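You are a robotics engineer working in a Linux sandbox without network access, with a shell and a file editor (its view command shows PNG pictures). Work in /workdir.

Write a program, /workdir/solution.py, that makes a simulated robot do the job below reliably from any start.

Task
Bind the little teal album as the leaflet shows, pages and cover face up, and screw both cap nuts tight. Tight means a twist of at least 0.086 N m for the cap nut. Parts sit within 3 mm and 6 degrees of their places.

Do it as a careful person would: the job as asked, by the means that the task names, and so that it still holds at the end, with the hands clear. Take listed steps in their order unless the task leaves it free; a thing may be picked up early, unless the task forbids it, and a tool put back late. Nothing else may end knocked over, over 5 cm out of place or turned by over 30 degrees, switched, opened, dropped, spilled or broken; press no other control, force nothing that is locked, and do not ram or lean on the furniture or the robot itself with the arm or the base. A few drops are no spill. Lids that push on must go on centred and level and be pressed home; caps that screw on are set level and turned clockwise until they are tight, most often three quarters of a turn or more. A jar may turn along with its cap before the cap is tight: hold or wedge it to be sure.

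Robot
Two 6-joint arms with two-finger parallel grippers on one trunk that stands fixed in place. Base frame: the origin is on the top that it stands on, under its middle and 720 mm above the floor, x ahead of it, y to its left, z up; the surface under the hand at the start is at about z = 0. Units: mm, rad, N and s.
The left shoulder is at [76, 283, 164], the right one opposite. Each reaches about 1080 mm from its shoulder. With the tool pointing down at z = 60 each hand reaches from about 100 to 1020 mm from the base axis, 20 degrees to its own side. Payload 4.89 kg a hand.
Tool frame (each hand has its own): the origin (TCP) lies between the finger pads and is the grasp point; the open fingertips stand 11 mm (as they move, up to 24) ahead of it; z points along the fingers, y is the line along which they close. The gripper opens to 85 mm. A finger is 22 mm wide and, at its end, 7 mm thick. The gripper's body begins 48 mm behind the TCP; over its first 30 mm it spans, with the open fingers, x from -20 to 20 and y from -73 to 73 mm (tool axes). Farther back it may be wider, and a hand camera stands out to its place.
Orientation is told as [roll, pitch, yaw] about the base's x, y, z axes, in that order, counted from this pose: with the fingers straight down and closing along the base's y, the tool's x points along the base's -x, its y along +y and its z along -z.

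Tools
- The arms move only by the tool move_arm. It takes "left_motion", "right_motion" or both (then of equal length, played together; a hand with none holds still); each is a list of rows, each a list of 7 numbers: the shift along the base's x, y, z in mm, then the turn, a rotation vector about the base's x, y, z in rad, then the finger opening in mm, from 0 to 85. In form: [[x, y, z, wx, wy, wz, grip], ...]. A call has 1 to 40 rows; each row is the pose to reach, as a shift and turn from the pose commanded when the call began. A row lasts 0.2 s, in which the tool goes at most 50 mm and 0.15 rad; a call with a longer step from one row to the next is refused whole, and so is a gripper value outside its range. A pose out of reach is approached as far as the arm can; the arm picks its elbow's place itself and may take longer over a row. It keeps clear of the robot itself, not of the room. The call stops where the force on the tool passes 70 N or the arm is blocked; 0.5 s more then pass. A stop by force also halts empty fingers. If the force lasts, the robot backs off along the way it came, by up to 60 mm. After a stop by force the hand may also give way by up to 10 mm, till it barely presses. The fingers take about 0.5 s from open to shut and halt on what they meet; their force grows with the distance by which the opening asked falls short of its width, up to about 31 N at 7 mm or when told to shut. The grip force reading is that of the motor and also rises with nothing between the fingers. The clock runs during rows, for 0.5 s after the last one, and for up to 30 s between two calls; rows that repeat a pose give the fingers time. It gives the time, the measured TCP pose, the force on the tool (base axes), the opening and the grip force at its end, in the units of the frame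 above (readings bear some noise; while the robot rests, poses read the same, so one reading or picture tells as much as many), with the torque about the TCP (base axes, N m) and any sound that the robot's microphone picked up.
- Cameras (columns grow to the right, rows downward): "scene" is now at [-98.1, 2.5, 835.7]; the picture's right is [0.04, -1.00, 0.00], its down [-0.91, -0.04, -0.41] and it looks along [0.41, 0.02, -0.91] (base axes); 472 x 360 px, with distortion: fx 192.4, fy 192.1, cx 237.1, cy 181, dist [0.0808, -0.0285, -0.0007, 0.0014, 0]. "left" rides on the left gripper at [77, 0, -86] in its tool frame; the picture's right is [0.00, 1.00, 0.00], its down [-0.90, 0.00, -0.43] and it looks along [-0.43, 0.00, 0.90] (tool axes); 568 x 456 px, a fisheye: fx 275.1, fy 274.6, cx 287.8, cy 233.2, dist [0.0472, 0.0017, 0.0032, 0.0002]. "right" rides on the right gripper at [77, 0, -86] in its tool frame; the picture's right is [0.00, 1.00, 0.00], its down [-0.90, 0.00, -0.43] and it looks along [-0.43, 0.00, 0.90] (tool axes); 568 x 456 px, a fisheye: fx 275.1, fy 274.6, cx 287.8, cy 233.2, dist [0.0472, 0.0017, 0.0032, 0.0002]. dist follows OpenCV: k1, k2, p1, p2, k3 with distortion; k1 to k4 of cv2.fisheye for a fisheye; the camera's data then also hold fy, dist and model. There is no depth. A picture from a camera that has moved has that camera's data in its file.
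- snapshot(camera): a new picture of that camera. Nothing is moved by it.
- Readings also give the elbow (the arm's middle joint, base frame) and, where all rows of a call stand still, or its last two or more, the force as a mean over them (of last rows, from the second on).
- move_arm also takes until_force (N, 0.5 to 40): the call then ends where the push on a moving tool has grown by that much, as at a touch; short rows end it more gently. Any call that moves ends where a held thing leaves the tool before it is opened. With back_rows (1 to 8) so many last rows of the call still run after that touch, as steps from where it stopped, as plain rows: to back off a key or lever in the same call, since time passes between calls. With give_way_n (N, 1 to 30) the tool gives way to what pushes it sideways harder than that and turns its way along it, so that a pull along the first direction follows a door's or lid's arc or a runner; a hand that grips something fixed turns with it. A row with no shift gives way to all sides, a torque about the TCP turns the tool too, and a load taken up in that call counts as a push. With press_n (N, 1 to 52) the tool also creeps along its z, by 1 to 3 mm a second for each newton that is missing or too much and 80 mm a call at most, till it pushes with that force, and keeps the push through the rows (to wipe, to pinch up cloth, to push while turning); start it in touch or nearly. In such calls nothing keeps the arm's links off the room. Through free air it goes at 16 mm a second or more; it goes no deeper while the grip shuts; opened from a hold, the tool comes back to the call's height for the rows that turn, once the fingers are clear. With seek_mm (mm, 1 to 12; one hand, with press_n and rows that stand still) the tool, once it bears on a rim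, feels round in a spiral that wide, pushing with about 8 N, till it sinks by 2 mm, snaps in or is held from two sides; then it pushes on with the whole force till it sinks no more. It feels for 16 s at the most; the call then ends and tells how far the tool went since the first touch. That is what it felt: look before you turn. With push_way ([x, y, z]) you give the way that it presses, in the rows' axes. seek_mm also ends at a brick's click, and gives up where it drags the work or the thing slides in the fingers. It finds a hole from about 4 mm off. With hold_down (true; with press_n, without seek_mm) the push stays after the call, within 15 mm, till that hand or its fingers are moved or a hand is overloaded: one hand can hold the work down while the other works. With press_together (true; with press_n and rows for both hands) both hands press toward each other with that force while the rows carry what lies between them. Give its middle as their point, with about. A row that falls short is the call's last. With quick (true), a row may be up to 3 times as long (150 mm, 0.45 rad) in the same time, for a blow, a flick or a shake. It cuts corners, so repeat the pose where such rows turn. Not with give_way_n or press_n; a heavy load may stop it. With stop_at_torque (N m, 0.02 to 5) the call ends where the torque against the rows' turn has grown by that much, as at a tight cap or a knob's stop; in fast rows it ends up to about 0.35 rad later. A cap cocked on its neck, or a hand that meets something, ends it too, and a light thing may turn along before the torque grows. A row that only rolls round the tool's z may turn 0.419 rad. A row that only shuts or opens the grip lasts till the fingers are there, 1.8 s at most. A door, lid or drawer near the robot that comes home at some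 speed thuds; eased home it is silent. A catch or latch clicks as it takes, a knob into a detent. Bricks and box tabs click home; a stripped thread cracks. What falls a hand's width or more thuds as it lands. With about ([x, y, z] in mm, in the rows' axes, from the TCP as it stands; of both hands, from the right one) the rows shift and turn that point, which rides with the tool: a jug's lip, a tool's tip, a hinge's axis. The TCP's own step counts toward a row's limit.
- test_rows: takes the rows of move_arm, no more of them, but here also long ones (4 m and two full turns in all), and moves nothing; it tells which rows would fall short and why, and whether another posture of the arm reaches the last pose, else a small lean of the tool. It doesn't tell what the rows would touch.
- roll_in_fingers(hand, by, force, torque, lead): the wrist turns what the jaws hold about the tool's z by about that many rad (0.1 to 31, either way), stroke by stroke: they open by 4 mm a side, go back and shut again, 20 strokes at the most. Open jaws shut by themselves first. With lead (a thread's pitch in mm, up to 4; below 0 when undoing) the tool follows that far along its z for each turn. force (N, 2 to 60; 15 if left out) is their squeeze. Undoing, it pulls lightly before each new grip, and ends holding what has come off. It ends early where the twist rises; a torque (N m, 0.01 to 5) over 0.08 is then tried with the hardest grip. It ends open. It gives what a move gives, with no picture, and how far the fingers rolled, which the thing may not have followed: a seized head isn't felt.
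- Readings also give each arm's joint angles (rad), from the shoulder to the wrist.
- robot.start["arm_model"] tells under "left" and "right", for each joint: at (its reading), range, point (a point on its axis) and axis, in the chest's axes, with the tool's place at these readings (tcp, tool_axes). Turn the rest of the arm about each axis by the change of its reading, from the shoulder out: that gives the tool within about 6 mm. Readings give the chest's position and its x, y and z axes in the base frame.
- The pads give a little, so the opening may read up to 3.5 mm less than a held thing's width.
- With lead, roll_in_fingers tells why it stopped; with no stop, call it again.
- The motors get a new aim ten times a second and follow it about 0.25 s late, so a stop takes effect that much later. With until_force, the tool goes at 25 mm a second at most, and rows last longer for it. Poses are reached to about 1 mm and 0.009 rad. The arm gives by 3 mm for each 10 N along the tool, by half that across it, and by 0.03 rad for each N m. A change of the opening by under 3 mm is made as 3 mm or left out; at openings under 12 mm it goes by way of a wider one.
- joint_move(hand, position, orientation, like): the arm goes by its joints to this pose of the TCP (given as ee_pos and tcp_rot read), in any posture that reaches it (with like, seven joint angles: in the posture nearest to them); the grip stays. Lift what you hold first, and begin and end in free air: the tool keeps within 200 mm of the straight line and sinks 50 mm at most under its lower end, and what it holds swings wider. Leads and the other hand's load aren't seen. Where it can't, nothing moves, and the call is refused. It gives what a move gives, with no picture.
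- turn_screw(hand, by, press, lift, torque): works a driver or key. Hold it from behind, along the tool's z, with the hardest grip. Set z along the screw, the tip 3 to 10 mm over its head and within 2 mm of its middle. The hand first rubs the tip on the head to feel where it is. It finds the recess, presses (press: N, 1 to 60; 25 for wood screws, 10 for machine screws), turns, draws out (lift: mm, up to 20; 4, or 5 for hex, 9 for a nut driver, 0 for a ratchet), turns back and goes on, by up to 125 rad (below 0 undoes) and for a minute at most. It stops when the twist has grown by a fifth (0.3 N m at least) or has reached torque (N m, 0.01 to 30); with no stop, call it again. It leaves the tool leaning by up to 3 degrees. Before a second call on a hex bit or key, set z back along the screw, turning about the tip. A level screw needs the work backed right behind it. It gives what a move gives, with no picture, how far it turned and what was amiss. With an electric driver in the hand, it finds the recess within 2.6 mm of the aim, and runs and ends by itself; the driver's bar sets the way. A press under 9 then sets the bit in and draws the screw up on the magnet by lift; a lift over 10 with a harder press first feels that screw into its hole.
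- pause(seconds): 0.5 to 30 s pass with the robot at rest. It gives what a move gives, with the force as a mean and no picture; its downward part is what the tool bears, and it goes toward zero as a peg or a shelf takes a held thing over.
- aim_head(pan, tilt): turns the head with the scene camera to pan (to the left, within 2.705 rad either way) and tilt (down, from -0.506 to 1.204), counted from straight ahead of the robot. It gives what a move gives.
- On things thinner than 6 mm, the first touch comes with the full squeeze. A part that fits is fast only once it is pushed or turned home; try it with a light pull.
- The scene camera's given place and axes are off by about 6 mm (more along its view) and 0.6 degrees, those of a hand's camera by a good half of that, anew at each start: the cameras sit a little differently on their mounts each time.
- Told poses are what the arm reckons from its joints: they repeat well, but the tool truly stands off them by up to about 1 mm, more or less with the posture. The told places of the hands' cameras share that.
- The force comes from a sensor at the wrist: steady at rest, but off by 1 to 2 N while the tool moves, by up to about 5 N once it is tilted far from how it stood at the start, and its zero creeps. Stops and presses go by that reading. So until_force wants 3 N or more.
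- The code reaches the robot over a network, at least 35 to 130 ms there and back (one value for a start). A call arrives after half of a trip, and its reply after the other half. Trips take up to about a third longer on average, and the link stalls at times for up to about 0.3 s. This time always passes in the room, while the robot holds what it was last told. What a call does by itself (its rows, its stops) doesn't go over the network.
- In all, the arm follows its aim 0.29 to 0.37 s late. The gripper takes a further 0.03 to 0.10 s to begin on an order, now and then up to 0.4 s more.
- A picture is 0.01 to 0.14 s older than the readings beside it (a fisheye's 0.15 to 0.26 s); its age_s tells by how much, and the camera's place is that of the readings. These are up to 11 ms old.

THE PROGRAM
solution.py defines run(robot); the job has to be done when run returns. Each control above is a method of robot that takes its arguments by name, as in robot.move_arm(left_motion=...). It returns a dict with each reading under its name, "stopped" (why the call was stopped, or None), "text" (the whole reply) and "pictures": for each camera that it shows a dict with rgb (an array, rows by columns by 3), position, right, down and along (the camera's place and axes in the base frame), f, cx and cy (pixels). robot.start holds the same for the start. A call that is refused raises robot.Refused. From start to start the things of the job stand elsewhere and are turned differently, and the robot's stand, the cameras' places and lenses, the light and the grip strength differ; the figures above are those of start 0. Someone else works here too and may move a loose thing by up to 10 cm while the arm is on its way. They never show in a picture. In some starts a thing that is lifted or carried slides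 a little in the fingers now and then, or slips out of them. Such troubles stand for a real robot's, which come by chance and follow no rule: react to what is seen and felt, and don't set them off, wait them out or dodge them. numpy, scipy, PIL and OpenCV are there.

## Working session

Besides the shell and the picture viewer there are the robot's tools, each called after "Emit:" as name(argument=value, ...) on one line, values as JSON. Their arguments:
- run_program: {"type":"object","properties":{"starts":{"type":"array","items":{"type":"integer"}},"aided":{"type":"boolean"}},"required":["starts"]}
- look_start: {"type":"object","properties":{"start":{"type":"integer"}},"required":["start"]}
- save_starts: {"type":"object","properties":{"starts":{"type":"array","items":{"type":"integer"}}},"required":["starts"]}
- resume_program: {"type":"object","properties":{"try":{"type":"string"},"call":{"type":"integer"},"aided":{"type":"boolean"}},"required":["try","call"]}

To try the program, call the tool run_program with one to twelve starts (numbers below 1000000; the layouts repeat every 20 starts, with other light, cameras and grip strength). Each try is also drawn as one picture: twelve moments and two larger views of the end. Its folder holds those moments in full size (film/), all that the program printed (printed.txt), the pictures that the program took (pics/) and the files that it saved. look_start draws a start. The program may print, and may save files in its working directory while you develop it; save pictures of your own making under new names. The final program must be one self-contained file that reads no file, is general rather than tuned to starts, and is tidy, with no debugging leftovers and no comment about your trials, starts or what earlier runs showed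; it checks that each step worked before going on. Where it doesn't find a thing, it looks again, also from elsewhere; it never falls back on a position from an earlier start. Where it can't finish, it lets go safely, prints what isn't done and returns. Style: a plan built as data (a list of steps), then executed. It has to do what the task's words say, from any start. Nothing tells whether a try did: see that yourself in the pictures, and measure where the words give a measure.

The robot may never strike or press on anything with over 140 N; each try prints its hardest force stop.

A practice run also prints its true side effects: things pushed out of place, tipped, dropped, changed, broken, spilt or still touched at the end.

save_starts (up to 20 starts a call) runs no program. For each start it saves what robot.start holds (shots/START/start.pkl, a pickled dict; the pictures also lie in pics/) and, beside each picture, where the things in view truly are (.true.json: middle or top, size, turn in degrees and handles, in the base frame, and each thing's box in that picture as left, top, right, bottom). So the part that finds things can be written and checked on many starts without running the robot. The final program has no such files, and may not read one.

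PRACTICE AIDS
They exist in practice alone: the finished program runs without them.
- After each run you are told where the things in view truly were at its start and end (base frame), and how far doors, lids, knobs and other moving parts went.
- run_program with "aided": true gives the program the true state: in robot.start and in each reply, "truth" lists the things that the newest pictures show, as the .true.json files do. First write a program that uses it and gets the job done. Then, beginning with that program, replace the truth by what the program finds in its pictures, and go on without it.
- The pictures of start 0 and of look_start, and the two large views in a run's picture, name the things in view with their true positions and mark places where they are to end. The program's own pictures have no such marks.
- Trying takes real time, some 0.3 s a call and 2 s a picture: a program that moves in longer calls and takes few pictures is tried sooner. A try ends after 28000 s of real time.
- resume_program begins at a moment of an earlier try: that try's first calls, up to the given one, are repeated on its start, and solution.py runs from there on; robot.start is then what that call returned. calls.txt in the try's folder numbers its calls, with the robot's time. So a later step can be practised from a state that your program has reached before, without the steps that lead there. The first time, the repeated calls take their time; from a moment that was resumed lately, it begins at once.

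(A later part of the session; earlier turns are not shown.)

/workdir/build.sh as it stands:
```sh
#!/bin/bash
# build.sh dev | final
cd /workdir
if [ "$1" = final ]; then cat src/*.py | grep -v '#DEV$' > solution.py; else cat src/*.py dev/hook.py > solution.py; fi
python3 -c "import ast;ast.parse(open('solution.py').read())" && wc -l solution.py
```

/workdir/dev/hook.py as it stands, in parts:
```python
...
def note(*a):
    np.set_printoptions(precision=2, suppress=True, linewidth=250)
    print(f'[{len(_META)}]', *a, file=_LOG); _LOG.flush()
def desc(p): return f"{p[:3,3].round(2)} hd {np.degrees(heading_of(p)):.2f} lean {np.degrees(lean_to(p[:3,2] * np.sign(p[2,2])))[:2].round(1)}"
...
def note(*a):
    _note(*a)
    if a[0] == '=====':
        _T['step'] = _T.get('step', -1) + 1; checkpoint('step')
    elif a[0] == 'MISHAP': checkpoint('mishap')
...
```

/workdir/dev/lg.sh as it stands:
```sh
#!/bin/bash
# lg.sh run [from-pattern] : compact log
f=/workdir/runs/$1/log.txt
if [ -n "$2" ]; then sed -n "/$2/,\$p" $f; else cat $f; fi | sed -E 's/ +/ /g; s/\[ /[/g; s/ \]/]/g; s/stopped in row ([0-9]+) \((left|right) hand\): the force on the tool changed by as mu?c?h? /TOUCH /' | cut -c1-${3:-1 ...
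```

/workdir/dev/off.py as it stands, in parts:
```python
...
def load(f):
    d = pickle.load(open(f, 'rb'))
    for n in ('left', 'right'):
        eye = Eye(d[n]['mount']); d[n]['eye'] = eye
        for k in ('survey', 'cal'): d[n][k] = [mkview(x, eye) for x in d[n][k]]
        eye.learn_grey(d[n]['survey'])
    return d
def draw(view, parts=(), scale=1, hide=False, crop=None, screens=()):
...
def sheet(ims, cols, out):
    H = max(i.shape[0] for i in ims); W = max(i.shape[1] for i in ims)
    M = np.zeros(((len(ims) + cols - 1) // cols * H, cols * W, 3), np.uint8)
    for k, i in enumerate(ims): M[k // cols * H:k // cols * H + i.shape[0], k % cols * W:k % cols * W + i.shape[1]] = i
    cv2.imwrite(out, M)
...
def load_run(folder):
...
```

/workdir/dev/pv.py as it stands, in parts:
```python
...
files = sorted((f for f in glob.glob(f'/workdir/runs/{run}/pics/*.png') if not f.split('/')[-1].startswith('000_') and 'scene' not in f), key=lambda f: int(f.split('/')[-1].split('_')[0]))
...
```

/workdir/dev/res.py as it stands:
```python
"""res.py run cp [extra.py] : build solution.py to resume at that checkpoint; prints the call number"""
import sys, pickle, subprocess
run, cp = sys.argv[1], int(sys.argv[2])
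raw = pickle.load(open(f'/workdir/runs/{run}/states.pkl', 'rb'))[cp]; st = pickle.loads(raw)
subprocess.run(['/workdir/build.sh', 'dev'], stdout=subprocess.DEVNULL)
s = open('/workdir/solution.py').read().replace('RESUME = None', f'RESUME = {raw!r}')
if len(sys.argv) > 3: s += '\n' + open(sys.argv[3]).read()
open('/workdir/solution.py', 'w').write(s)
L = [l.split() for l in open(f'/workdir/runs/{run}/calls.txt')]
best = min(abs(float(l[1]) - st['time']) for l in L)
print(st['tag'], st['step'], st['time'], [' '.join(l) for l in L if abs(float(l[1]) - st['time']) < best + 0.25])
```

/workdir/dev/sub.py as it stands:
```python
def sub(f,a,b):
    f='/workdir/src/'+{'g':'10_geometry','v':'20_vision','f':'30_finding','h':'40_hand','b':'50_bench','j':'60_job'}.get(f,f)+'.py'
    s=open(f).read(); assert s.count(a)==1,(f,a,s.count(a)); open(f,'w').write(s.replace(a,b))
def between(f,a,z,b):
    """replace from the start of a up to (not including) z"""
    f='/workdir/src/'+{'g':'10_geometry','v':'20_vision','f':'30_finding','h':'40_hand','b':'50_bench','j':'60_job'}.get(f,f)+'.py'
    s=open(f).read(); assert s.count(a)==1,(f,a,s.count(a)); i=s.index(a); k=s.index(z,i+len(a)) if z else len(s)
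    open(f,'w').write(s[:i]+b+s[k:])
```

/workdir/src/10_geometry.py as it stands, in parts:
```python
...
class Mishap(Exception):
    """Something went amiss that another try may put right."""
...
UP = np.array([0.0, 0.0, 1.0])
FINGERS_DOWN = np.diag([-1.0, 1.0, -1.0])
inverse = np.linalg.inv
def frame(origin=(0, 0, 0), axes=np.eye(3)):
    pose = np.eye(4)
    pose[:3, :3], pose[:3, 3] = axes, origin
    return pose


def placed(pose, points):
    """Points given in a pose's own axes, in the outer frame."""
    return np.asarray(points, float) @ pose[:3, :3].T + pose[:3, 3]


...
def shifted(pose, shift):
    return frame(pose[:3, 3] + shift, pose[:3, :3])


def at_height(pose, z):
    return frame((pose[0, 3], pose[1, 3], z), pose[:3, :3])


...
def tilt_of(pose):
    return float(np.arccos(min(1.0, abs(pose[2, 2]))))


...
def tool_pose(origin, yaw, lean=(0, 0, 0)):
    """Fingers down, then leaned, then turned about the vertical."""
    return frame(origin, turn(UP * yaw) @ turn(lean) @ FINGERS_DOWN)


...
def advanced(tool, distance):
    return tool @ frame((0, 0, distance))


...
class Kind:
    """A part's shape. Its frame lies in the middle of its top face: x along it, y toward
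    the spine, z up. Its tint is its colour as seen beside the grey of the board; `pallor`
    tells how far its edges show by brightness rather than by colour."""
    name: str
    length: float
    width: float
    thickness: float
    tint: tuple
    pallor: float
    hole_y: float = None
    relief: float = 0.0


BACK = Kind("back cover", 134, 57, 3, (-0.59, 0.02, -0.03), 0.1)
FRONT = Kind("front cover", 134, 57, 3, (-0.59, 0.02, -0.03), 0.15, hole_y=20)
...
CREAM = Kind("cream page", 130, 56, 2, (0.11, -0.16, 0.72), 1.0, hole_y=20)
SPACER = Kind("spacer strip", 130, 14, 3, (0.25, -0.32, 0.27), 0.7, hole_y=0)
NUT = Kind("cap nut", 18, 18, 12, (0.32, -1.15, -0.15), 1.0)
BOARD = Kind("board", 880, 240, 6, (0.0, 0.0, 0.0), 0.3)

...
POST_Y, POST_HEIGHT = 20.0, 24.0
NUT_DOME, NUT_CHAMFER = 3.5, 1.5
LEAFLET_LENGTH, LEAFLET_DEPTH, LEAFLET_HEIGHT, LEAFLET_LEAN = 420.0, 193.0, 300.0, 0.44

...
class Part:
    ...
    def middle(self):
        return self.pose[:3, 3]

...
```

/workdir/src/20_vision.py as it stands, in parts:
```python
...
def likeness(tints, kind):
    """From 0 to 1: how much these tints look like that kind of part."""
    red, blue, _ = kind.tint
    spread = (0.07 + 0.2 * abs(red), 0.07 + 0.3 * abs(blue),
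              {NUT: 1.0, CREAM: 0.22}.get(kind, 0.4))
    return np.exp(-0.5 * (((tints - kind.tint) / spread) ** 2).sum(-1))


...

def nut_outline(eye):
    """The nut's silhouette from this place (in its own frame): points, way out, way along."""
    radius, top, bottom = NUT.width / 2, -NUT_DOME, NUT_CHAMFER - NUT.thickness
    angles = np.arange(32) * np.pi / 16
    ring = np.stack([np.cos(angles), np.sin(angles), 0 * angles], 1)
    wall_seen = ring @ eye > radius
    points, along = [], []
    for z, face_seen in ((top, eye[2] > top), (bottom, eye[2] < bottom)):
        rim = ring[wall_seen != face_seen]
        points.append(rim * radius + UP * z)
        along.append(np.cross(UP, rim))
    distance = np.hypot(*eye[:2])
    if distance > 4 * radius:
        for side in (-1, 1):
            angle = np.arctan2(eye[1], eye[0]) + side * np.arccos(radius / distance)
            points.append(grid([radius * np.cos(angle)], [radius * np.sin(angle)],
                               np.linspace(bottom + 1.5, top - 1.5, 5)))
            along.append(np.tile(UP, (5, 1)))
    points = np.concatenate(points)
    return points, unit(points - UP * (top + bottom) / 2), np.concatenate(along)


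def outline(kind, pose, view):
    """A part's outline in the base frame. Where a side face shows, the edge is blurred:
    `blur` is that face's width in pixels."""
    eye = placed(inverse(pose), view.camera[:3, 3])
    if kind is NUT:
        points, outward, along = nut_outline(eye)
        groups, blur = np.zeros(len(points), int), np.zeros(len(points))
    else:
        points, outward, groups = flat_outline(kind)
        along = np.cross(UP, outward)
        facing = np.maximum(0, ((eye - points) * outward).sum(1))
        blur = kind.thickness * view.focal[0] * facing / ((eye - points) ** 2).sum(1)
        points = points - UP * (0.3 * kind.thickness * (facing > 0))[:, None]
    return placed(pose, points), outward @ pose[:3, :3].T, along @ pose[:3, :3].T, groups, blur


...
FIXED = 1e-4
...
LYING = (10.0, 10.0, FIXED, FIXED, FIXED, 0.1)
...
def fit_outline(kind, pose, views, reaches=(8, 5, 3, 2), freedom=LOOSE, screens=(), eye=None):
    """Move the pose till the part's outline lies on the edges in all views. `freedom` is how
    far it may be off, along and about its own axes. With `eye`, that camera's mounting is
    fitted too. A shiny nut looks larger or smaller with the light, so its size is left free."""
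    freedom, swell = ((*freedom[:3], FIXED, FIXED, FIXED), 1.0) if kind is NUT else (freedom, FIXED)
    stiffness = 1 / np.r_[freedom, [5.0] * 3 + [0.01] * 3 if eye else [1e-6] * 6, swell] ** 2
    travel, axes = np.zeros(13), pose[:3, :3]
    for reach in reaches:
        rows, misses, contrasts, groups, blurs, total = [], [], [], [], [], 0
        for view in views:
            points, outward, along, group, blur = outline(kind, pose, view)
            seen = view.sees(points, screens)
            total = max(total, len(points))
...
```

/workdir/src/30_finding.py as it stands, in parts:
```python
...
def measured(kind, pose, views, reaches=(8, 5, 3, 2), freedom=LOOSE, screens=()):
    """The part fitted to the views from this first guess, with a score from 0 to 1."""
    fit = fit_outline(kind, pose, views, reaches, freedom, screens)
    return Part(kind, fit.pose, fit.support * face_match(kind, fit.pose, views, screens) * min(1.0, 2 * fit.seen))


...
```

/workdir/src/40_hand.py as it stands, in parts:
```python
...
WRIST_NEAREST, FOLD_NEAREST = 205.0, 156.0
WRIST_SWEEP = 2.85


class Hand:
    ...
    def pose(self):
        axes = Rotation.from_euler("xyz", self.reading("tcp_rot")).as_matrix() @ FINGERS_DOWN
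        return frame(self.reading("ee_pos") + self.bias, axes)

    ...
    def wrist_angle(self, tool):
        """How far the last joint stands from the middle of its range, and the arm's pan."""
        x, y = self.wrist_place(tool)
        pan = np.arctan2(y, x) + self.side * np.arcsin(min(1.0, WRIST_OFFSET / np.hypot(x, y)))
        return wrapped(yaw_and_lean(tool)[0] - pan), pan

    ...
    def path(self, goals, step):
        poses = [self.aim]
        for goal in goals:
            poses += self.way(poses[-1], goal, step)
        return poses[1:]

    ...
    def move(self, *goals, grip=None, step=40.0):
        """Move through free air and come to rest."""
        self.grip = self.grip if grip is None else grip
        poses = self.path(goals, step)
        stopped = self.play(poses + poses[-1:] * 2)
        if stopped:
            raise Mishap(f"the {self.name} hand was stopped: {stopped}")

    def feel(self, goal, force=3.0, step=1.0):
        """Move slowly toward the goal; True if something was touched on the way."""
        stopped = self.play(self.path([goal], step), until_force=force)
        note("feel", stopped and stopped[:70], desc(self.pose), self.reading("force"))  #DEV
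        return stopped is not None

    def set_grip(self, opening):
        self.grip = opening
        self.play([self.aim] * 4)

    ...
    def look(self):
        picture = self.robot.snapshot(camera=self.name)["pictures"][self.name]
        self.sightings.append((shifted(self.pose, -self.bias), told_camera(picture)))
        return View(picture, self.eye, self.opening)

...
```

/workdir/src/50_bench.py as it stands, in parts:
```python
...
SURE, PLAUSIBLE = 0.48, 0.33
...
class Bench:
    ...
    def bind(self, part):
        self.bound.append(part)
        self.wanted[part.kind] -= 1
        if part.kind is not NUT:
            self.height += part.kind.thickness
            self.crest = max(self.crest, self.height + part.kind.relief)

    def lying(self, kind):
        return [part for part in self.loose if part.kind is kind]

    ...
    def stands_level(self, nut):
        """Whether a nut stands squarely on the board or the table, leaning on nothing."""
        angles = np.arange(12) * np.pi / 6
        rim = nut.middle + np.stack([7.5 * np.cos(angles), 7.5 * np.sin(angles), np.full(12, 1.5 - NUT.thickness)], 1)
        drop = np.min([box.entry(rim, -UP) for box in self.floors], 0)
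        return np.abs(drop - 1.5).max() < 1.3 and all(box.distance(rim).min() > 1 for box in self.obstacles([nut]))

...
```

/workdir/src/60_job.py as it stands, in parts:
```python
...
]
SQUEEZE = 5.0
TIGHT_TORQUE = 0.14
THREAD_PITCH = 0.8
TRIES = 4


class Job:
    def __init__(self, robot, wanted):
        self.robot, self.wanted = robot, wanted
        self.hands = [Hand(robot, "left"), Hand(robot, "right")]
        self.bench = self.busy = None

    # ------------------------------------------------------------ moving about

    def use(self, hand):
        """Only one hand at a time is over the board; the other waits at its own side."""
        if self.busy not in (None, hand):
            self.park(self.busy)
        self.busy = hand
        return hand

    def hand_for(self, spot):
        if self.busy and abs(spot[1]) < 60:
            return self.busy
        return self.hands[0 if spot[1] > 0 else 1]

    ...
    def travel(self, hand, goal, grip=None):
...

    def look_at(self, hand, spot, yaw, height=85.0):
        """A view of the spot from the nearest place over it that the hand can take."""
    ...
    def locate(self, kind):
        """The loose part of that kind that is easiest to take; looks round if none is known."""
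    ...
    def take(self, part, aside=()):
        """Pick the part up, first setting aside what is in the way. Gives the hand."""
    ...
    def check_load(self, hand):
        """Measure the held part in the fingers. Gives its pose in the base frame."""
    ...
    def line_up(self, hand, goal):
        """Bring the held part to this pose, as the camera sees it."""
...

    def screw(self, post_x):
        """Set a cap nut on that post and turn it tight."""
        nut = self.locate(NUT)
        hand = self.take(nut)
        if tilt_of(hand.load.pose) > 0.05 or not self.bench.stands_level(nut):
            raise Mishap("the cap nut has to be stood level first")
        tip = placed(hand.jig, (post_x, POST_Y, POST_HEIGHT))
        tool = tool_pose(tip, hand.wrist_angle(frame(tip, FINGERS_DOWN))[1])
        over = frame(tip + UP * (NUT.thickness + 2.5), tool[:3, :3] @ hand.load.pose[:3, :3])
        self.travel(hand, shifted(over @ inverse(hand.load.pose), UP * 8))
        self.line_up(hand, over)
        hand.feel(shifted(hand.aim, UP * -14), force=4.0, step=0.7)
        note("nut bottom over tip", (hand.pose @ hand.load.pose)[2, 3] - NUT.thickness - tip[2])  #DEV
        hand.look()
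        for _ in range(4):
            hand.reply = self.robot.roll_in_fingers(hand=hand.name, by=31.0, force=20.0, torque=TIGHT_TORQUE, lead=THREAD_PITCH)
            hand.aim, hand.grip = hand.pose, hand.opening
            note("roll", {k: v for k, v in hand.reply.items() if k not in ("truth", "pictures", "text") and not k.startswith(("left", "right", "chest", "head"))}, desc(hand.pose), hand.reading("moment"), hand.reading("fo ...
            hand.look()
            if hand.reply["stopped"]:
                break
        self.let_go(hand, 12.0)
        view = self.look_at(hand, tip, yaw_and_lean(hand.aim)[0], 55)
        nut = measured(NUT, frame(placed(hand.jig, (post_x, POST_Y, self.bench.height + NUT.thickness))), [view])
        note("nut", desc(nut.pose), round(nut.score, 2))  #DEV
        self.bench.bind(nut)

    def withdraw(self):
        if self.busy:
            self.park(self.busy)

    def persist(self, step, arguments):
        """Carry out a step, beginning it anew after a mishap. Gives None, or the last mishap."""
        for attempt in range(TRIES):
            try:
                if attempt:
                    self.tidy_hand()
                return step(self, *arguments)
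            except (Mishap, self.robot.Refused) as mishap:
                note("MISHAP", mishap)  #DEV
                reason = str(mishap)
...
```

```bash
cd /workdir && cat dev/pv.py dev/off.py; ls runs/022_start18/pics | tail -22; ls runs/021_start18/pics | tail -12; dev/lg.sh 021_start18 "front cover onto" | head -40
```

```text
"""pv.py run scale cols idx... : montage of the program's pictures by log index (1-based)"""
import sys, glob, cv2, numpy as np
run=sys.argv[1]; sc=float(sys.argv[2]); cols=int(sys.argv[3])
files = sorted((f for f in glob.glob(f'/workdir/runs/{run}/pics/*.png') if not f.split('/')[-1].startswith('000_') and 'scene' not in f), key=lambda f: int(f.split('/')[-1].split('_')[0]))
crop=None; idx=[]
for a in sys.argv[4:]:
    if ',' in a: crop=[int(x) for x in a.split(',')]
    else: idx.append(int(a))
ims=[]
for i in idx:
    im=cv2.imread(files[i-1])
    if crop: im=im[crop[1]:crop[3],crop[0]:crop[2]]
    im=cv2.resize(im,None,fx=sc,fy=sc,interpolation=cv2.INTER_CUBIC if sc>=1 else cv2.INTER_AREA)
    cv2.putText(im,f'{i} '+files[i-1].split('/')[-1][:-4],(5,15),0,0.5,(0,255,255),1)
    ims.append(im)
H=max(i.shape[0] for i in ims); W=max(i.shape[1] for i in ims)
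rows=(len(ims)+cols-1)//cols
M=np.zeros((rows*H,cols*W,3),np.uint8)
for k,i in enumerate(ims):
    M[k//cols*H:k//cols*H+i.shape[0],k%cols*W:k%cols*W+i.shape[1]]=i
cv2.imwrite('/workdir/m.png',M)
"""offline helpers"""
import pickle, glob, sys, time, types
import numpy as np, cv2
src = ''.join(open(f).read() for f in sorted(glob.glob('/workdir/src/*.py')))
mod = types.ModuleType('sol'); sys.modules['sol'] = mod
exec(compile(src, 'sol', 'exec'), mod.__dict__)
globals().update({k: v for k, v in mod.__dict__.items() if not k.startswith('__')})
np.set_printoptions(precision=2, suppress=True, linewidth=200)
def mkview(d, eye):
    v = View.__new__(View); v.__dict__.update(d); v.rgb = v.rgb.astype(np.float32); v.eye = eye
    return v
def load(f):
    d = pickle.load(open(f, 'rb'))
    for n in ('left', 'right'):
        eye = Eye(d[n]['mount']); d[n]['eye'] = eye
        for k in ('survey', 'cal'): d[n][k] = [mkview(x, eye) for x in d[n][k]]
        eye.learn_grey(d[n]['survey'])
    return d
def draw(view, parts=(), scale=1, hide=False, crop=None, screens=()):
    im = np.clip(view.rgb, 0, 255).astype(np.uint8)[..., ::-1].copy()
    im = cv2.resize(im, None, fx=scale, fy=scale, interpolation=cv2.INTER_CUBIC)
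    allp = []
    for kind, pose in parts:
        p = outline(kind, pose, view)[0]; s = view.sees(p, screens)
        for q, ok in zip((view.project(p) + 0.5) * scale - 0.5, s):
            if abs(q).max() < 1e4: cv2.circle(im, tuple(int(x * 16) for x in q), 12, (0, 0, 255) if ok else (255, 0, 0), -1, cv2.LINE_AA, 4); allp.append(q)
    if hide:
        for b in view.gripper():
            c = placed(b.pose, grid((-1, 1), (-1, 1), (-1, 1)) * b.half)
            for i in range(8):
                for j in range(i):
                    if bin(i ^ j).count('1') == 1:
                        q = view.project(np.linspace(c[i], c[j], 12)) * scale
                        cv2.polylines(im, [q.astype(np.int32)], False, (0, 255, 0), 1)
    if crop and allp:
        c = np.median(allp, 0).astype(int); w, h = crop
        x0 = int(np.clip(c[0] - w // 2, 0, im.shape[1] - w)); y0 = int(np.clip(c[1] - h // 2, 0, im.shape[0] - h))
        im = im[y0:y0 + h, x0:x0 + w]
    return im[::-1, ::-1] if False else im
def sheet(ims, cols, out):
    H = max(i.shape[0] for i in ims); W = max(i.shape[1] for i in ims)
    M = np.zeros(((len(ims) + cols - 1) // cols * H, cols * W, 3), np.uint8)
    for k, i in enumerate(ims): M[k // cols * H:k // cols * H + i.shape[0], k % cols * W:k % cols * W + i.shape[1]] = i
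    cv2.imwrite(out, M)
def desc(p): return f"{p[:3,3]} hd {np.degrees(heading_of(p)):.2f} lean {np.degrees(lean_to(p[:3,2]))[:2]}"
def load_run(folder):
    d = pickle.load(open(folder + '/meta.pkl', 'rb'))
    eyes = {}
    for n, e in d['eyes'].items():
        eyes[n] = Eye(e['mount']); eyes[n].__dict__.update(e)
    files = sorted((f for f in glob.glob(folder + '/pics/*.png') if not f.split('/')[-1].startswith('000_') and 'scene' not in f), key=lambda f: int(f.split('/')[-1].split('_')[0]))
    V = []
    for x, f in zip(d['views'], files):
        x = dict(x); x['rgb'] = cv2.imread(f)[..., ::-1]; x.pop('grey', None)
        v = mkview(x, eyes[x['hand']]); v.file = f; V.append(v)
    return V, d['extra']
NAMES={BACK:'back cover',FRONT:'front cover',YELLOW:'yellow album page',PINK:'pink album page',CREAM:'cream album page',SPACER:'spacer strip',NUT:'cap nut'}
231_right.json
231_right.png
234_right.json
234_right.png
236_right.json
236_right.png
239_right.json
239_right.png
242_right.json
242_right.png
245_right.json
245_right.png
248_right.json
248_right.png
251_right.json
251_right.png
254_right.json
254_right.png
256_right.json
256_right.png
260_right.json
260_right.png
234_right.json
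234_right.png
236_right.json
236_right.png
239_right.json
239_right.png
244_right.json
244_right.png
246_right.json
246_right.png
249_right.json
249_right.png
[51] ===== thread the front cover onto the posts
 <cp 5 t=300.2>
[52] inspect front cover [290.08 -395.95 18.97] hd -87.96 lean [-0.3 -0.6] 0.98
[52] grasp [290.65 -416.24 34.01] hd 92.20 lean [14.6 -0.1] open 65.0 grounded False cost 1.02
[53] last look [290.05 -395.93 18.82] hd -87.93 lean [-0.1 -0.1] 0.98
[53] feel None [290.91 -417.43 37.6] hd 92.28 lean [14.8 0.7] [-0.5, -0.4, -0.7]
[53] feel None [291.31 -416.93 33.9] hd 92.28 lean [14.8 0.7] [-0.2, -0.2, -0.1]
[53] gripped opening 57.1 force 20.1 [-0.4, -0.3, -0.1] short 0.24
[54] in hand [-17.04 -0.03 -19.71] hd -0.18 lean [0.2 -14.9] 0.84 was [-16.49 0. -19.83] hd -0.26 lean [0.2 -15.] opening 57.1
[55] in hand [-16.99 -0.08 -19.71] hd -0.24 lean [-0. -14.9] 0.84 was [-17.04 -0.03 -19.71] hd -0.18 lean [0.2 -14.9] opening 57.1
[56] in hand [-16.98 -0.03 -19.65] hd -0.23 lean [-0.1 -14.8] 0.81 was [-16.99 -0.08 -19.71] hd -0.24 lean [-0. -14.9] opening 57.1
[56] line up [-0.23 0.7 -0.33 -0.06 0.7 -0.51] nudge [0. 0. 0.]
[57] in hand [-16.99 -0.01 -19.69] hd -0.18 lean [-0.2 -14.9] 0.79 was [-16.98 -0.03 -19.65] hd -0.23 lean [-0.1 -14.8] opening 57.1
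[57] line up [-0.54 -0.27 -0.06 -0.43 -0.27 -0.28] nudge [-0.09 0.42 0.]
[58] in hand [-17.02 -0.01 -19.67] hd -0.18 lean [-0.2 -14.9] 0.81 was [-16.99 -0.01 -19.69] hd -0.18 lean [-0.2 -14.9] opening 57.1
[58] line up [0.13 -0.51 0.67 0.26 -0.51 0.33] nudge [-0.38 0.26 0.]
[59] in hand [-16.99 -0.01 -19.68] hd -0.20 lean [-0.3 -14.9] 0.81 was [-17.02 -0.01 -19.67] hd -0.18 lean [-0.2 -14.9] opening 57.1
[59] line up [0.46 0.52 0.5 0.62 0.52 0.2] nudge [-0.26 -0.05 0.]
[60] in hand [-17. -0.01 -19.65] hd -0.20 lean [-0.4 -14.9] 0.82 was [-16.99 -0.01 -19.68] hd -0.20 lean [-0.3 -14.9] opening 56.8
[60] line up [-0.41 0.09 0.39 -0.24 0.09 0.08] nudge [0.06 0.26 0.]
[60] feel None [300.11 -86.73 45.2] hd 90.10 lean [14.7 -0.4] [0.1, -0.2, -0.4]
[61] in hand [-16.99 -0.02 -19.59] hd -0.22 lean [-0.4 -14.9] 0.8 was [-17. -0.01 -19.65] hd -0.20 lean [-0.4 -14.9] opening 56.8
[61] lowered [300.46 -65.41 30.36] hd -90.21 lean [-0.3 -0.2] holes [-40.05 20.37 21.14 39.95 20.19 21.5]
[62] seated? [300.18 -65.37 24.38] hd -90.19 lean [0.1 -0.6] 0.75 rise [0.53 0.45]
[62] ===== screw the first cap nut tight
 <cp 6 t=345.8>
[64] shifted cap nut [244.3 -240.19 12.31] hd -0.00 lean [0. 0.] to [248.59 -241.4 10.08] hd -0.00 lean [0. -0.] 0.76
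[64] inspect cap nut [245.12 -242.29 16.38] hd -0.00 lean [0. -0.] 0.65
[64] grasp [245.12 -242.29 31.44] hd -165.00 lean [0. -0.] open 26.0 grounded False cost 0.15
[65] last look [249.09 -241.32 10.56] hd -0.00 lean [0. -0.] 0.71
[65] shifted cap nut [245.12 -242.29 16.38] hd -0.00 lean [0. -0.] to [249.68 -241.28 9.52] hd -0.00 lean [0. -0.] 0.74
[65] MISHAP the cap nut has moved
 <cp 7 t=359.2>
[66] shifted cap nut [249.68 -241.28 9.52] hd -0.00 lean [0. -0.] to [244.97 -238.75 9.93] hd -0.00 lean [0. -0.] 0.81
[67] shifted cap nut [244.97 -238.75 9.93] hd -0.00 lean [0. -0.] to [248.87 -242.46 9.14] hd -0.00 lean [-0. -0.] 0.69
[67] inspect cap nut [245.04 -242.26 16.35] hd -0.00 lean [-0. -0.] 0.69
[67] grasp [245.04 -242.26 31.41] hd -165.00 lean [0. -0.] open 26.0 grounded False cost 0.15
[68] last look [249.24 -241.66 10.31] hd -0.00 lean [0. -0.] 0.69
[68] shifted cap nut [245.04 -242.26 16.35] hd -0.00 lean [-0. -0.] to [249.23 -241.69 10.32] hd -0.00 lean [0. -0.] 0.69
[68] MISHAP the cap nut has moved
```

```bash
cd /workdir && python3 dev/pv.py 022_start18 1.0 3 4 5 7 9 14 16 && python3 - <<'E'
import sys; sys.path.insert(0,'dev')
from off import *
V,_=load_run('runs/021_start18')
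print(len(V))
ims=[draw(V[i],scale=1) for i in (60,61)]
sheet(ims,2,'m2.png')
E
```

```text
74
```

View /workdir/m.png

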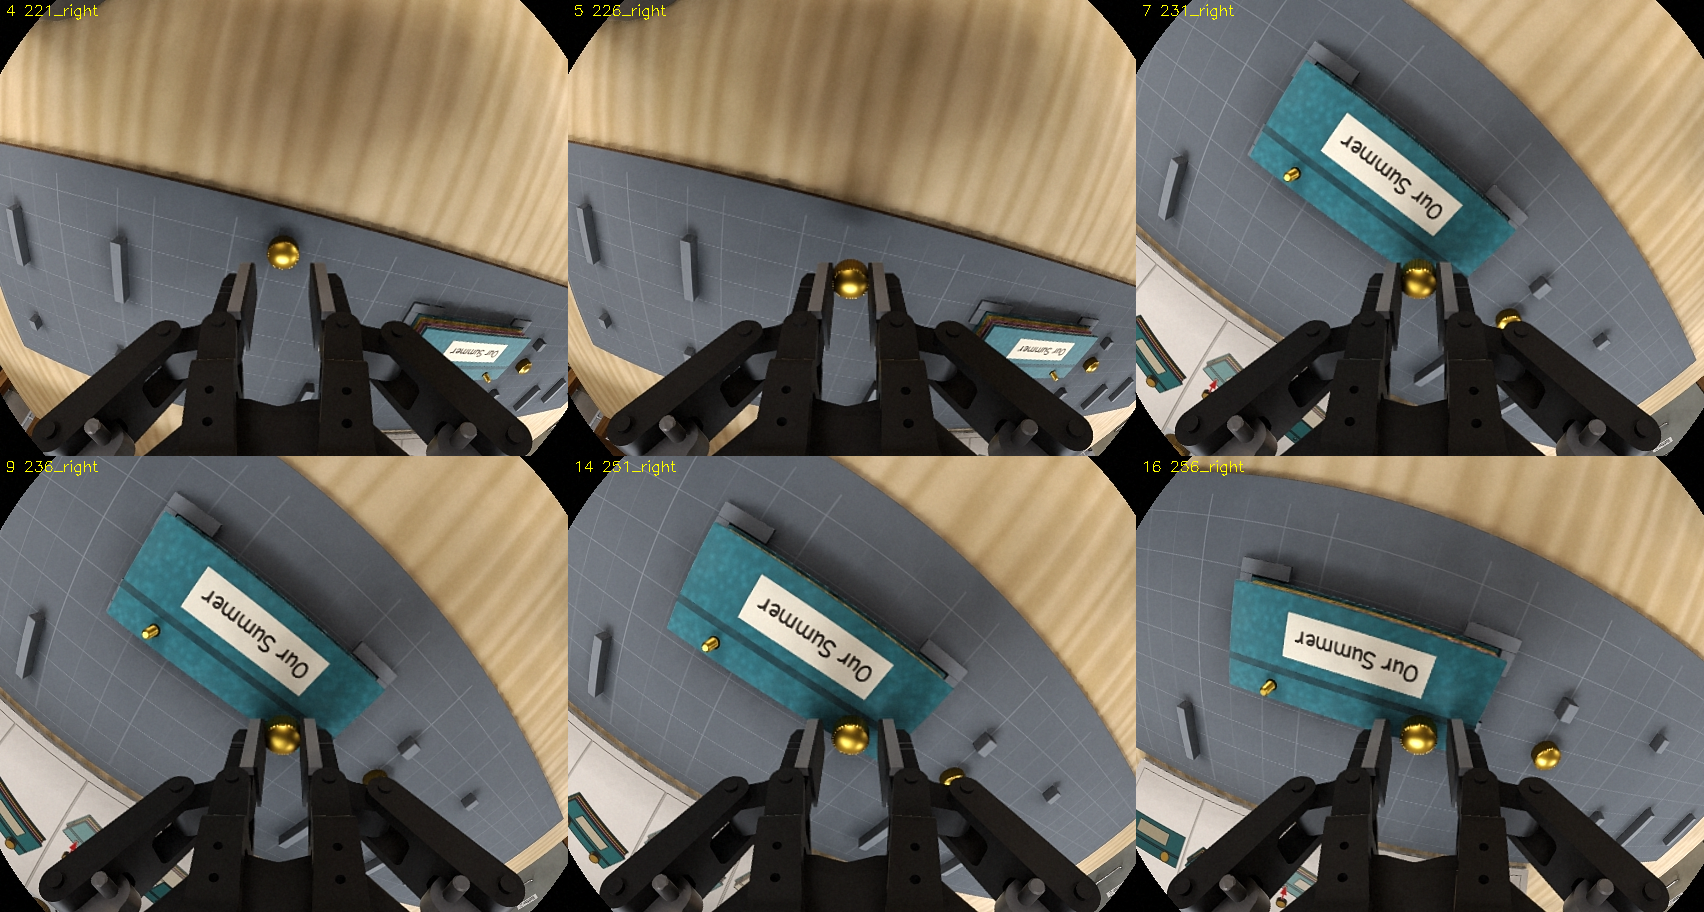

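View /workdir/m2.png

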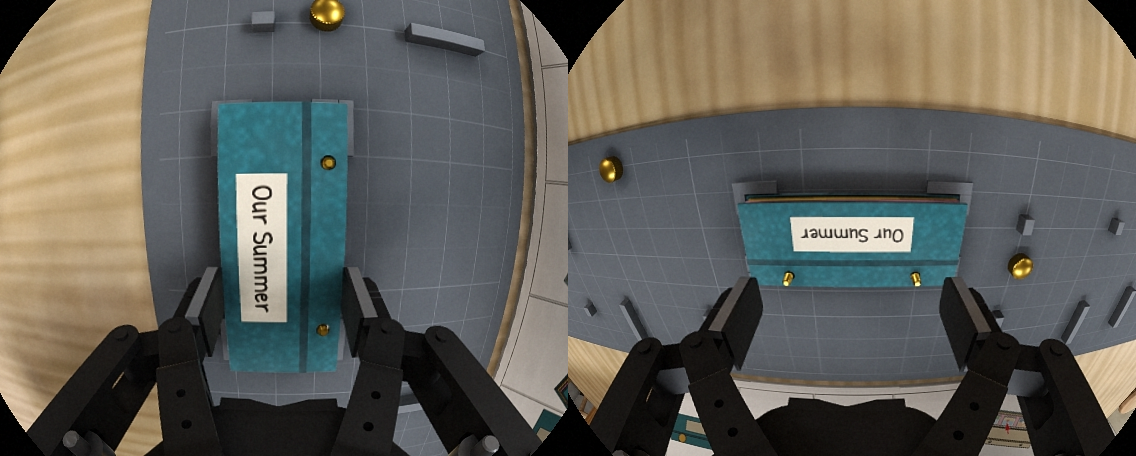

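```bash
cd /workdir && grep -n "NUT" src/*.py | grep -v "^src/60" | cut -c1-170; cat > /tmp/ed.py <<'E'
import sys; sys.path.insert(0,'/workdir/dev')
from sub import *
sub('g','''    tells how far its edges show by brightness rather than by colour."""''','''    tells how far its edges show by brightness rather than by colour. A round part has
    `bevels`: how far below its top and above its foot its wall ends."""''')
sub('g','''    relief: float = 0.0

''','''    relief: float = 0.0
    bevels: tuple = None

''')
sub('g','''NUT = Kind("cap nut", 18, 18, 12, (0.32, -1.15, -0.15), 1.0)
''','''NUT = Kind("cap nut", 18, 18, 12, (0.32, -1.15, -0.15), 1.0, bevels=(3.5, 1.5))
POST = Kind("post", 5, 5, 9, (0.25, -1.0, 0.1), 1.0, bevels=(0.0, 0.0))
''')
sub('g','NUT_DOME, NUT_CHAMFER = 3.5, 1.5\n','NUT_DOME = NUT.bevels[0]\n')
sub('v','''def nut_outline(eye):
    """The nut's silhouette from this place (in its own frame): points, way out, way along."""
    radius, top, bottom = NUT.width / 2, -NUT_DOME, NUT_CHAMFER - NUT.thickness
''','''def round_outline(kind, eye):
    """A round part's silhouette from this place (in its own frame): points, way out, way along."""
    radius, top, bottom = kind.width / 2, -kind.bevels[0], kind.bevels[1] - kind.thickness
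''')
sub('v','''    if kind is NUT:
        points, outward, along = nut_outline(eye)''','''    if kind.bevels:
        points, outward, along = round_outline(kind, eye)''')
sub('v','''    if kind is NUT:
        profile = 300''','''    if kind.bevels:
        profile = 300''')
sub('v','1.0) if kind is NUT else (freedom, FIXED)','1.0) if kind.bevels else (freedom, FIXED)')
sub('v','A shiny nut looks larger','Shiny brass looks larger')
sub('v','{NUT: 1.0, CREAM: 0.22}.get(kind, 0.4))','1.0 if kind.bevels else 0.22 if kind is CREAM else 0.4)')
E
python3 /tmp/ed.py && cat > /tmp/t.py <<'E'
import sys; sys.path.insert(0,'/workdir/dev')
from off import *
import pickle
ims=[]
for run,idx in (('021_start18',(61,)),('022_start18',(6,8,13,15))):
    V,_=load_run('/workdir/runs/'+run)
    st=pickle.loads(pickle.load(open(f'/workdir/runs/{run}/states.pkl','rb'))[-1])
    for i in idx:
        v=V[i]; jig=st['hands'][0 if 'left' in v.file else 1]['jig']
        for x in (-40,40):
            if run.startswith('022') and x<0: continue
            tip=placed(jig,(x,20,24))
            out=[]
            for d in ((0,0,0),(1.5,0,0),(0,-1.5,0),(-1.5,1.5,0)):
                f=fit_outline(POST,frame(tip+d),[v],(5,3,2,2),LYING)
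                out.append(f'{(f.pose[:3,3]-tip)[:2]} {f.support:.2f}')
            print(run,i,x,tip,out)
            ims.append(draw(v,[(POST,f.pose)],scale=6,crop=(260,260)))
sheet(ims,6,'/workdir/m.png')
E
python3 /tmp/t.py
```

```text
src/10_geometry.py:150:NUT = Kind("cap nut", 18, 18, 12, (0.32, -1.15, -0.15), 1.0)
src/10_geometry.py:155:NUT_DOME, NUT_CHAMFER = 3.5, 1.5
src/20_vision.py:13:              {NUT: 1.0, CREAM: 0.22}.get(kind, 0.4))
src/20_vision.py:130:    radius, top, bottom = NUT.width / 2, -NUT_DOME, NUT_CHAMFER - NUT.thickness
src/20_vision.py:154:    if kind is NUT:
src/20_vision.py:178:    if kind is NUT:
src/20_vision.py:221:    freedom, swell = ((*freedom[:3], FIXED, FIXED, FIXED), 1.0) if kind is NUT else (freedom, FIXED)
src/30_finding.py:22:    headings = [0.0] if kind is NUT else np.arange(36) * np.pi / 36
src/30_finding.py:27:        if kind is NUT:
src/30_finding.py:31:    return [Part(kind, level(points[spot] + UP * NUT_DOME * (kind is NUT), headings[which[spot]]), best[spot])
src/30_finding.py:62:    if kind is NUT:
src/30_finding.py:89:        if kind is NUT:
src/30_finding.py:123:    slides = grid((0, -7, 7, -15, 15), [0] if kind is NUT else (0, -0.12, 0.12, -0.26, 0.26, -0.45, 0.45))
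src/30_finding.py:137:    if kind is NUT:
src/30_finding.py:156:        and (first.kind is NUT or abs(first.pose[:3, 0] @ second.pose[:3, 0]) > 0.9)
src/50_bench.py:33:        if part.kind is not NUT:
src/50_bench.py:89:        rim = nut.middle + np.stack([7.5 * np.cos(angles), 7.5 * np.sin(angles), np.full(12, 1.5 - NUT.thickness)], 1)
src/50_bench.py:114:        along, across = (26, 26) if kind is NUT else (kind.length / 2 + 6, kind.width / 2 + 16)
src/50_bench.py:129:    reach = 0 if first.kind is NUT else first.kind.length / 2
src/50_bench.py:161:    if part.kind is NUT:
src/50_bench.py:178:    useful = 3.0 if kind is NUT else kind.width / 2 * roll - FINGER_WIDTH / 4 * pitch + kind.thickness / 2 + OVERHANG
src/50_bench.py:183:    grounded = kind is not NUT and to_floor < min(useful - 0.5, to_obstacle - 1.2)
src/50_bench.py:186:    if kind is NUT:
src/50_bench.py:187:        bite, enough = tip - placed(held, (0, 0, -NUT_DOME))[2], 5.4
021_start18 61 -40 [320.24 -25.53  33.1 ] ['[0.26 0.23] 0.93', '[0.26 0.22] 0.95', '[0.26 0.22] 0.95', '[0.27 0.22] 0.95']
021_start18 61 40 [ 320.13 -105.53   33.1 ] ['[ 0.26 -0.13] 0.98', '[ 0.28 -0.15] 0.98', '[ 0.27 -0.14] 0.98', '[ 0.26 -0.13] 0.95']
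022_start18 6 40 [ 320.13 -105.53   33.1 ] ['[ 0.88 -0.24] 0.81', '[ 0.8  -0.13] 0.93', '[ 0.82 -0.15] 0.93', '[ 0.82 -0.14] 0.93']
022_start18 8 40 [ 320.13 -105.53   33.1 ] ['[-1.58  0.09] 0.83', '[-1.61  0.19] 0.83', '[-1.58  0.1 ] 0.83', '[-1.59  0.1 ] 0.83']
022_start18 13 40 [ 320.13 -105.53   33.1 ] ['[-1.04 -0.89] 0.76', '[-0.91 -0.89] 0.83', '[-0.79 -1.02] 0.71', '[-1.05 -0.89] 0.74']
022_start18 15 40 [ 320.13 -105.53   33.1 ] ['[-0.54 -2.5 ] 0.24', '[0.14 0.58] 0.19', '[-0.53 -2.48] 0.24', '[-0.55 -2.47] 0.24']
```

View /workdir/m.png

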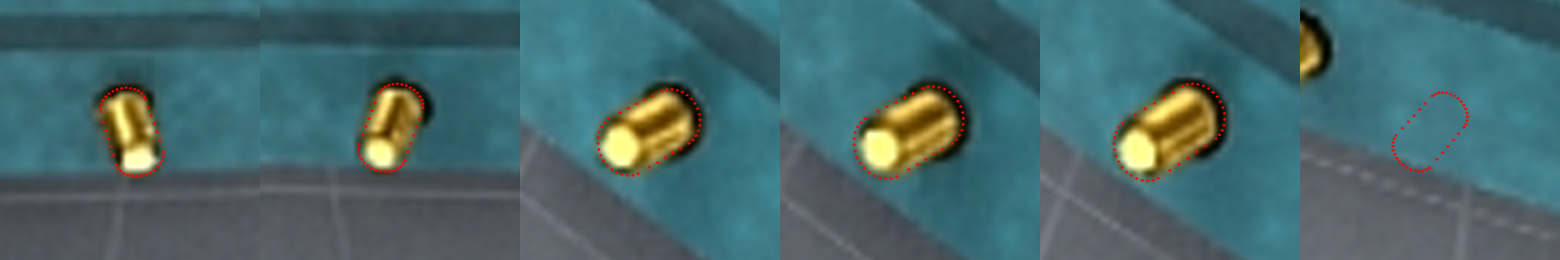

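```bash
cd /workdir && ls runs/022_start18/pics/*.png | head -4; sed -i 's/    V = \[\]\n//' dev/off.py && python3 - <<'E'
s=open('/workdir/dev/off.py').read()
s=s.replace("    V = []\n    for x, f in zip(d['views'], files):","    V = []; files = files[len(files) - len(d['views']):]\n    for x, f in zip(d['views'], files):")
open('/workdir/dev/off.py','w').write(s)
s=open('/workdir/dev/pv.py').read()
s=s.replace("crop=None; idx=[]","import pickle, os\nif os.path.exists(f'/workdir/runs/{run}/meta.pkl'):\n    n=len(pickle.load(open(f'/workdir/runs/{run}/meta.pkl','rb'))['views']); files=files[len(files)-n:]\ncrop=None; idx=[]")
open('/workdir/dev/pv.py','w').write(s)
E
sed -i 's/(6,8,13,15)/(5,6,7,8,9,10,11,12,13,14,15)/' /tmp/t.py; python3 /tmp/t.py | cut -c1-90
```

```text
runs/022_start18/pics/213_right.png
runs/022_start18/pics/215_right.png
runs/022_start18/pics/217_right.png
runs/022_start18/pics/221_right.png
021_start18 61 -40 [320.24 -25.53  33.1 ] ['[0.26 0.23] 0.93', '[0.26 0.22] 0.95', '[0.26 
021_start18 61 40 [ 320.13 -105.53   33.1 ] ['[ 0.26 -0.13] 0.98', '[ 0.28 -0.15] 0.98', '
022_start18 5 40 [ 320.13 -105.53   33.1 ] ['[ 0.03 -0.21] 0.81', '[-0.03 -0.1 ] 0.93', '[
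022_start18 6 40 [ 320.13 -105.53   33.1 ] ['[-0.29 -0.02] 0.95', '[-0.3  -0.02] 0.95', '[
022_start18 7 40 [ 320.13 -105.53   33.1 ] ['[-0.08 -0.22] 0.83', '[-0.08 -0.17] 0.81', '[
022_start18 8 40 [ 320.13 -105.53   33.1 ] ['[ 0.11 -0.28] 0.90', '[ 0.11 -0.29] 0.90', '[
022_start18 9 40 [ 320.13 -105.53   33.1 ] ['[-0.61  0.2 ] 0.98', '[-0.61  0.24] 0.98', '[
022_start18 10 40 [ 320.13 -105.53   33.1 ] ['[0.85 0.04] 0.86', '[0.87 0.05] 0.88', '[0.8
022_start18 11 40 [ 320.13 -105.53   33.1 ] ['[ 0.54 -0.74] 0.88', '[ 0.54 -0.75] 0.90', '
022_start18 12 40 [ 320.13 -105.53   33.1 ] ['[ 0.36 -0.64] 0.76', '[ 0.53 -0.75] 0.76', '
022_start18 13 40 [ 320.13 -105.53   33.1 ] ['[-0.1  -0.64] 0.83', '[-0.1  -0.64] 0.83', '
022_start18 14 40 [ 320.13 -105.53   33.1 ] ['[ 0.73 -0.79] 0.88', '[ 0.73 -0.8 ] 0.88', '
022_start18 15 40 [ 320.13 -105.53   33.1 ] ['[ 0.32 -0.68] 0.88', '[ 0.35 -0.68] 0.86', '
```

```bash
cd /workdir && cat > /tmp/ed.py <<'E'
import sys; sys.path.insert(0,'/workdir/dev')
from sub import *
sub('h','''    def set_grip(self, opening):''','''    def settle(self, goal, grip=None):
        """Come down to this pose, and again if the arm stops beside it."""
        nudge = np.zeros(3)
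        for _ in range(4):
            self.move(shifted(goal, nudge + UP * 3), shifted(goal, nudge), grip=grip, step=4.0)
            miss = (goal - self.pose)[:3, 3] * (1, 1, 0)
            if np.linalg.norm(miss) < 0.45:
                return
            nudge += 0.5 * miss

    def roll(self, angle):
        """Screw on what stands between the fingers. Gives the angle turned and whether it resisted."""
        self.reply = self.robot.roll_in_fingers(hand=self.name, by=angle, force=20.0, torque=TIGHT_TORQUE, lead=THREAD_PITCH)
        self.aim, self.grip, self.load = self.pose, self.opening, None
        stopped = self.reply["stopped"] or ""
        note("roll", self.reply["fingers rolled"], self.reply["strokes"], stopped, desc(self.pose), self.reply.get("sounds", ""))  #DEV
        if stopped and "torque asked for" not in stopped:
            raise Mishap(f"the {self.name} hand could not turn the cap nut: {stopped}")
        return self.reply["fingers rolled"], bool(stopped)

    def set_grip(self, opening):''')
sub('h','WRIST_SWEEP = 2.85\n','WRIST_SWEEP = 2.85\nTIGHT_TORQUE = 0.13\n')
sub('g','NUT_DOME = NUT.bevels[0]\n','NUT_DOME, THREAD_PITCH = NUT.bevels[0], 0.8\n')
sub('j','''TIGHT_TORQUE = 0.14
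THREAD_PITCH = 0.8
TRIES = 4''','''TRIES = 4''')
between('j','    def screw(self, post_x):','    def withdraw(self):','''    def screw(self, post_x):
        """Set a cap nut on that post, unless one stands there already, and turn it tight."""
        tip = (post_x, POST_Y, POST_HEIGHT)
        started = [nut for nut in self.bench.lying(NUT) if np.linalg.norm(placed(inverse(self.bench.jig), nut.middle - 5 * UP) - tip) < 7]
        if started:
            nut, hand = started[0], self.use(self.busy or self.hand_for(started[0].middle))
        else:
            nut = self.locate(NUT)
            hand = self.take(nut)
            if tilt_of(hand.load.pose) > 0.05 or not self.bench.stands_level(nut):
                raise Mishap("the cap nut has to be stood level first")
            nut = self.set_on_post(hand, placed(hand.jig, tip))
        self.tighten(hand, nut, placed(hand.jig, tip))

    def set_on_post(self, hand, tip):
        """Lower the held nut till the post is inside it. Gives the nut as it stands there."""
        load = hand.load
        axes = upright_over(hand, tip)[:3, :3] @ load.pose[:3, :3]
        self.travel(hand, frame(tip + UP * (NUT.thickness + 26), axes) @ inverse(load.pose))
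        self.check_load(hand)
        post = fit_outline(POST, frame(tip), [hand.look()], (8, 5, 3, 2, 2), LYING)
        note("post", post.pose[:3, 3] - tip, round(post.support, 2))  #DEV
        over = frame((post.pose[:3, 3] if post.support > 0.6 else tip) + UP * (NUT.thickness + 2.0), axes)
        for dx, dy in ((0, 0), (0, 0), (1.2, 0), (-1.2, 0), (0, 1.2), (0, -1.2)):
            self.line_up(hand, shifted(over, (dx, dy, 0)))
            hand.feel(shifted(hand.aim, UP * -9), force=4.0, step=0.7)
            nut = Part(NUT, self.check_load(hand))
            note("nut bottom over tip", nut.middle[2] - NUT.thickness - tip[2], (nut.middle - over[:3, 3])[:2])  #DEV
            if nut.middle[2] - NUT.thickness < tip[2] - 2.7:
                self.bench.loose.append(nut)
                return nut
            hand.move(shifted(hand.aim, UP * 4), step=4.0)
        raise Mishap("the cap nut does not go over the post")

    def tighten(self, hand, nut, tip):
        """Turn the nut down the post till it twice resists the tightening torque."""
        seated, resisted = hand.jig[2, 3] + self.bench.height + NUT.thickness, 0
        for _ in range(8):
            if not hand.load:
                tool = upright_over(hand, at_height(frame(tip), nut.middle[2] + NUT_GRIP)[:3, 3])
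                if np.linalg.norm((hand.aim - tool)[:3, 3]) > 8:
                    self.travel(hand, shifted(tool, UP * 20), grip=NUT.width + 8)
                hand.settle(tool)
            angle, stuck = hand.roll(13.0)
            nut.pose = at_height(nut.pose, max(seated, nut.middle[2] - THREAD_PITCH * angle / (2 * np.pi)))
            resisted = resisted + 1 if stuck else 0
            if resisted > 1 and angle < 0.5:
                break
        else:
            raise Mishap("the cap nut does not come tight")
        hand.move(advanced(hand.aim, -22), step=8.0)
        views = [self.look_at(hand, tip, yaw, 50) for yaw in (np.pi / 2, 0.0)]
        seen = measured(NUT, frame((*tip[:2], seated)), views)
        note("nut", desc(seen.pose), round(seen.score, 2), "counted", nut.middle[2] - seated, "seen", seen.middle[2] - seated)  #DEV
        if seen.score < PLAUSIBLE or seen.middle[2] > seated + 1.5:
            raise Mishap("the cap nut is not down on the cover")
        self.bench.loose.remove(nut)
        self.bench.bind(seen)

''')
sub('j','''class Job:''','''def upright_over(hand, spot):
    """The fingers straight down at the spot, with the wrist in the middle of its range."""
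    return tool_pose(spot, hand.wrist_angle(frame(spot, FINGERS_DOWN))[1])


class Job:''')
sub('j','SQUEEZE = 5.0\n','SQUEEZE = 5.0\nNUT_GRIP = 15.2    # the TCP over a held nut\'s top\n')
E
python3 /tmp/ed.py && python3 dev/res.py 021_start18 6
```

```text
step 7 345.8 ['178 345.8 s move_arm', '179 345.9 s snapshot']
```

Emit:
resume_program(try="021_start18", call=179, aided=false)

```text
start 18: the program ran to its end; ended at 805 s after 73 calls; force stops 0; side effects: none; picture: runs/024_start18/film.png
truly, at the start (base frame, mm): yellow album page middle [380.0, -216.0, 16.0], turned 48.0 degrees; spacer strip middle [251.0, 177.0, 12.0], turned -16.0 degrees; pink album page middle [468.0, 238.0, 8.0], turned 111.0 degrees; spacer strip middle [332.0, -360.0, 18.0], turned 144.0 degrees; cream album page middle [421.0, 76.0, 15.0], turned -94.0 degrees; front cover middle [290.0, -395.0, 18.0], turned -88.0 degrees; cap nut middle [324.0, 61.0, 12.0], turned -175.0 degrees; cap nut middle [245.0, -242.0, 12.0], turned -68.0 degrees; album leaflet middle [570.0, -65.0, 133.0], turned -90.0 degrees; quilt square middle [818.0, -382.0, 160.0], its own corners [[973.0, -210.0, 160.0], [669.0, -228.0, 163.0], [674.0, -534.0, 161.0], [977.0, -518.0, 167.0]], 100% lying open; ironing board middle [820.0, -350.0, -281.0], turned -90.0 degrees; album project board middle [340.0, -65.0, 8.0], turned -90.0 degrees; iron heat dial middle [820.0, 45.0, 238.0], turned to 0.0 degrees (shut 0.0, open 270.0); back cover middle [300.0, -65.0, 20.0], turned -90.0 degrees; iron middle [820.0, 60.0, 235.0], turned -90.0 degrees
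truly, at the end (base frame, mm): yellow album page middle [301.0, -65.0, 11.0], turned -90.0 degrees; pink album page middle [300.0, -66.0, 17.0], turned -89.0 degrees; front cover middle [300.0, -65.0, 23.0], turned -90.0 degrees; cap nut middle [320.0, -105.0, 30.0], turned 131.0 degrees; cap nut middle [319.0, -25.0, 30.0], turned -66.0 degrees
truly, parts that move: iron heat dial turns from 0 (shut) to 270 (open) degrees: 0 at the start, 0 to 0 on the way, 0 at the end
The album is bound.
```

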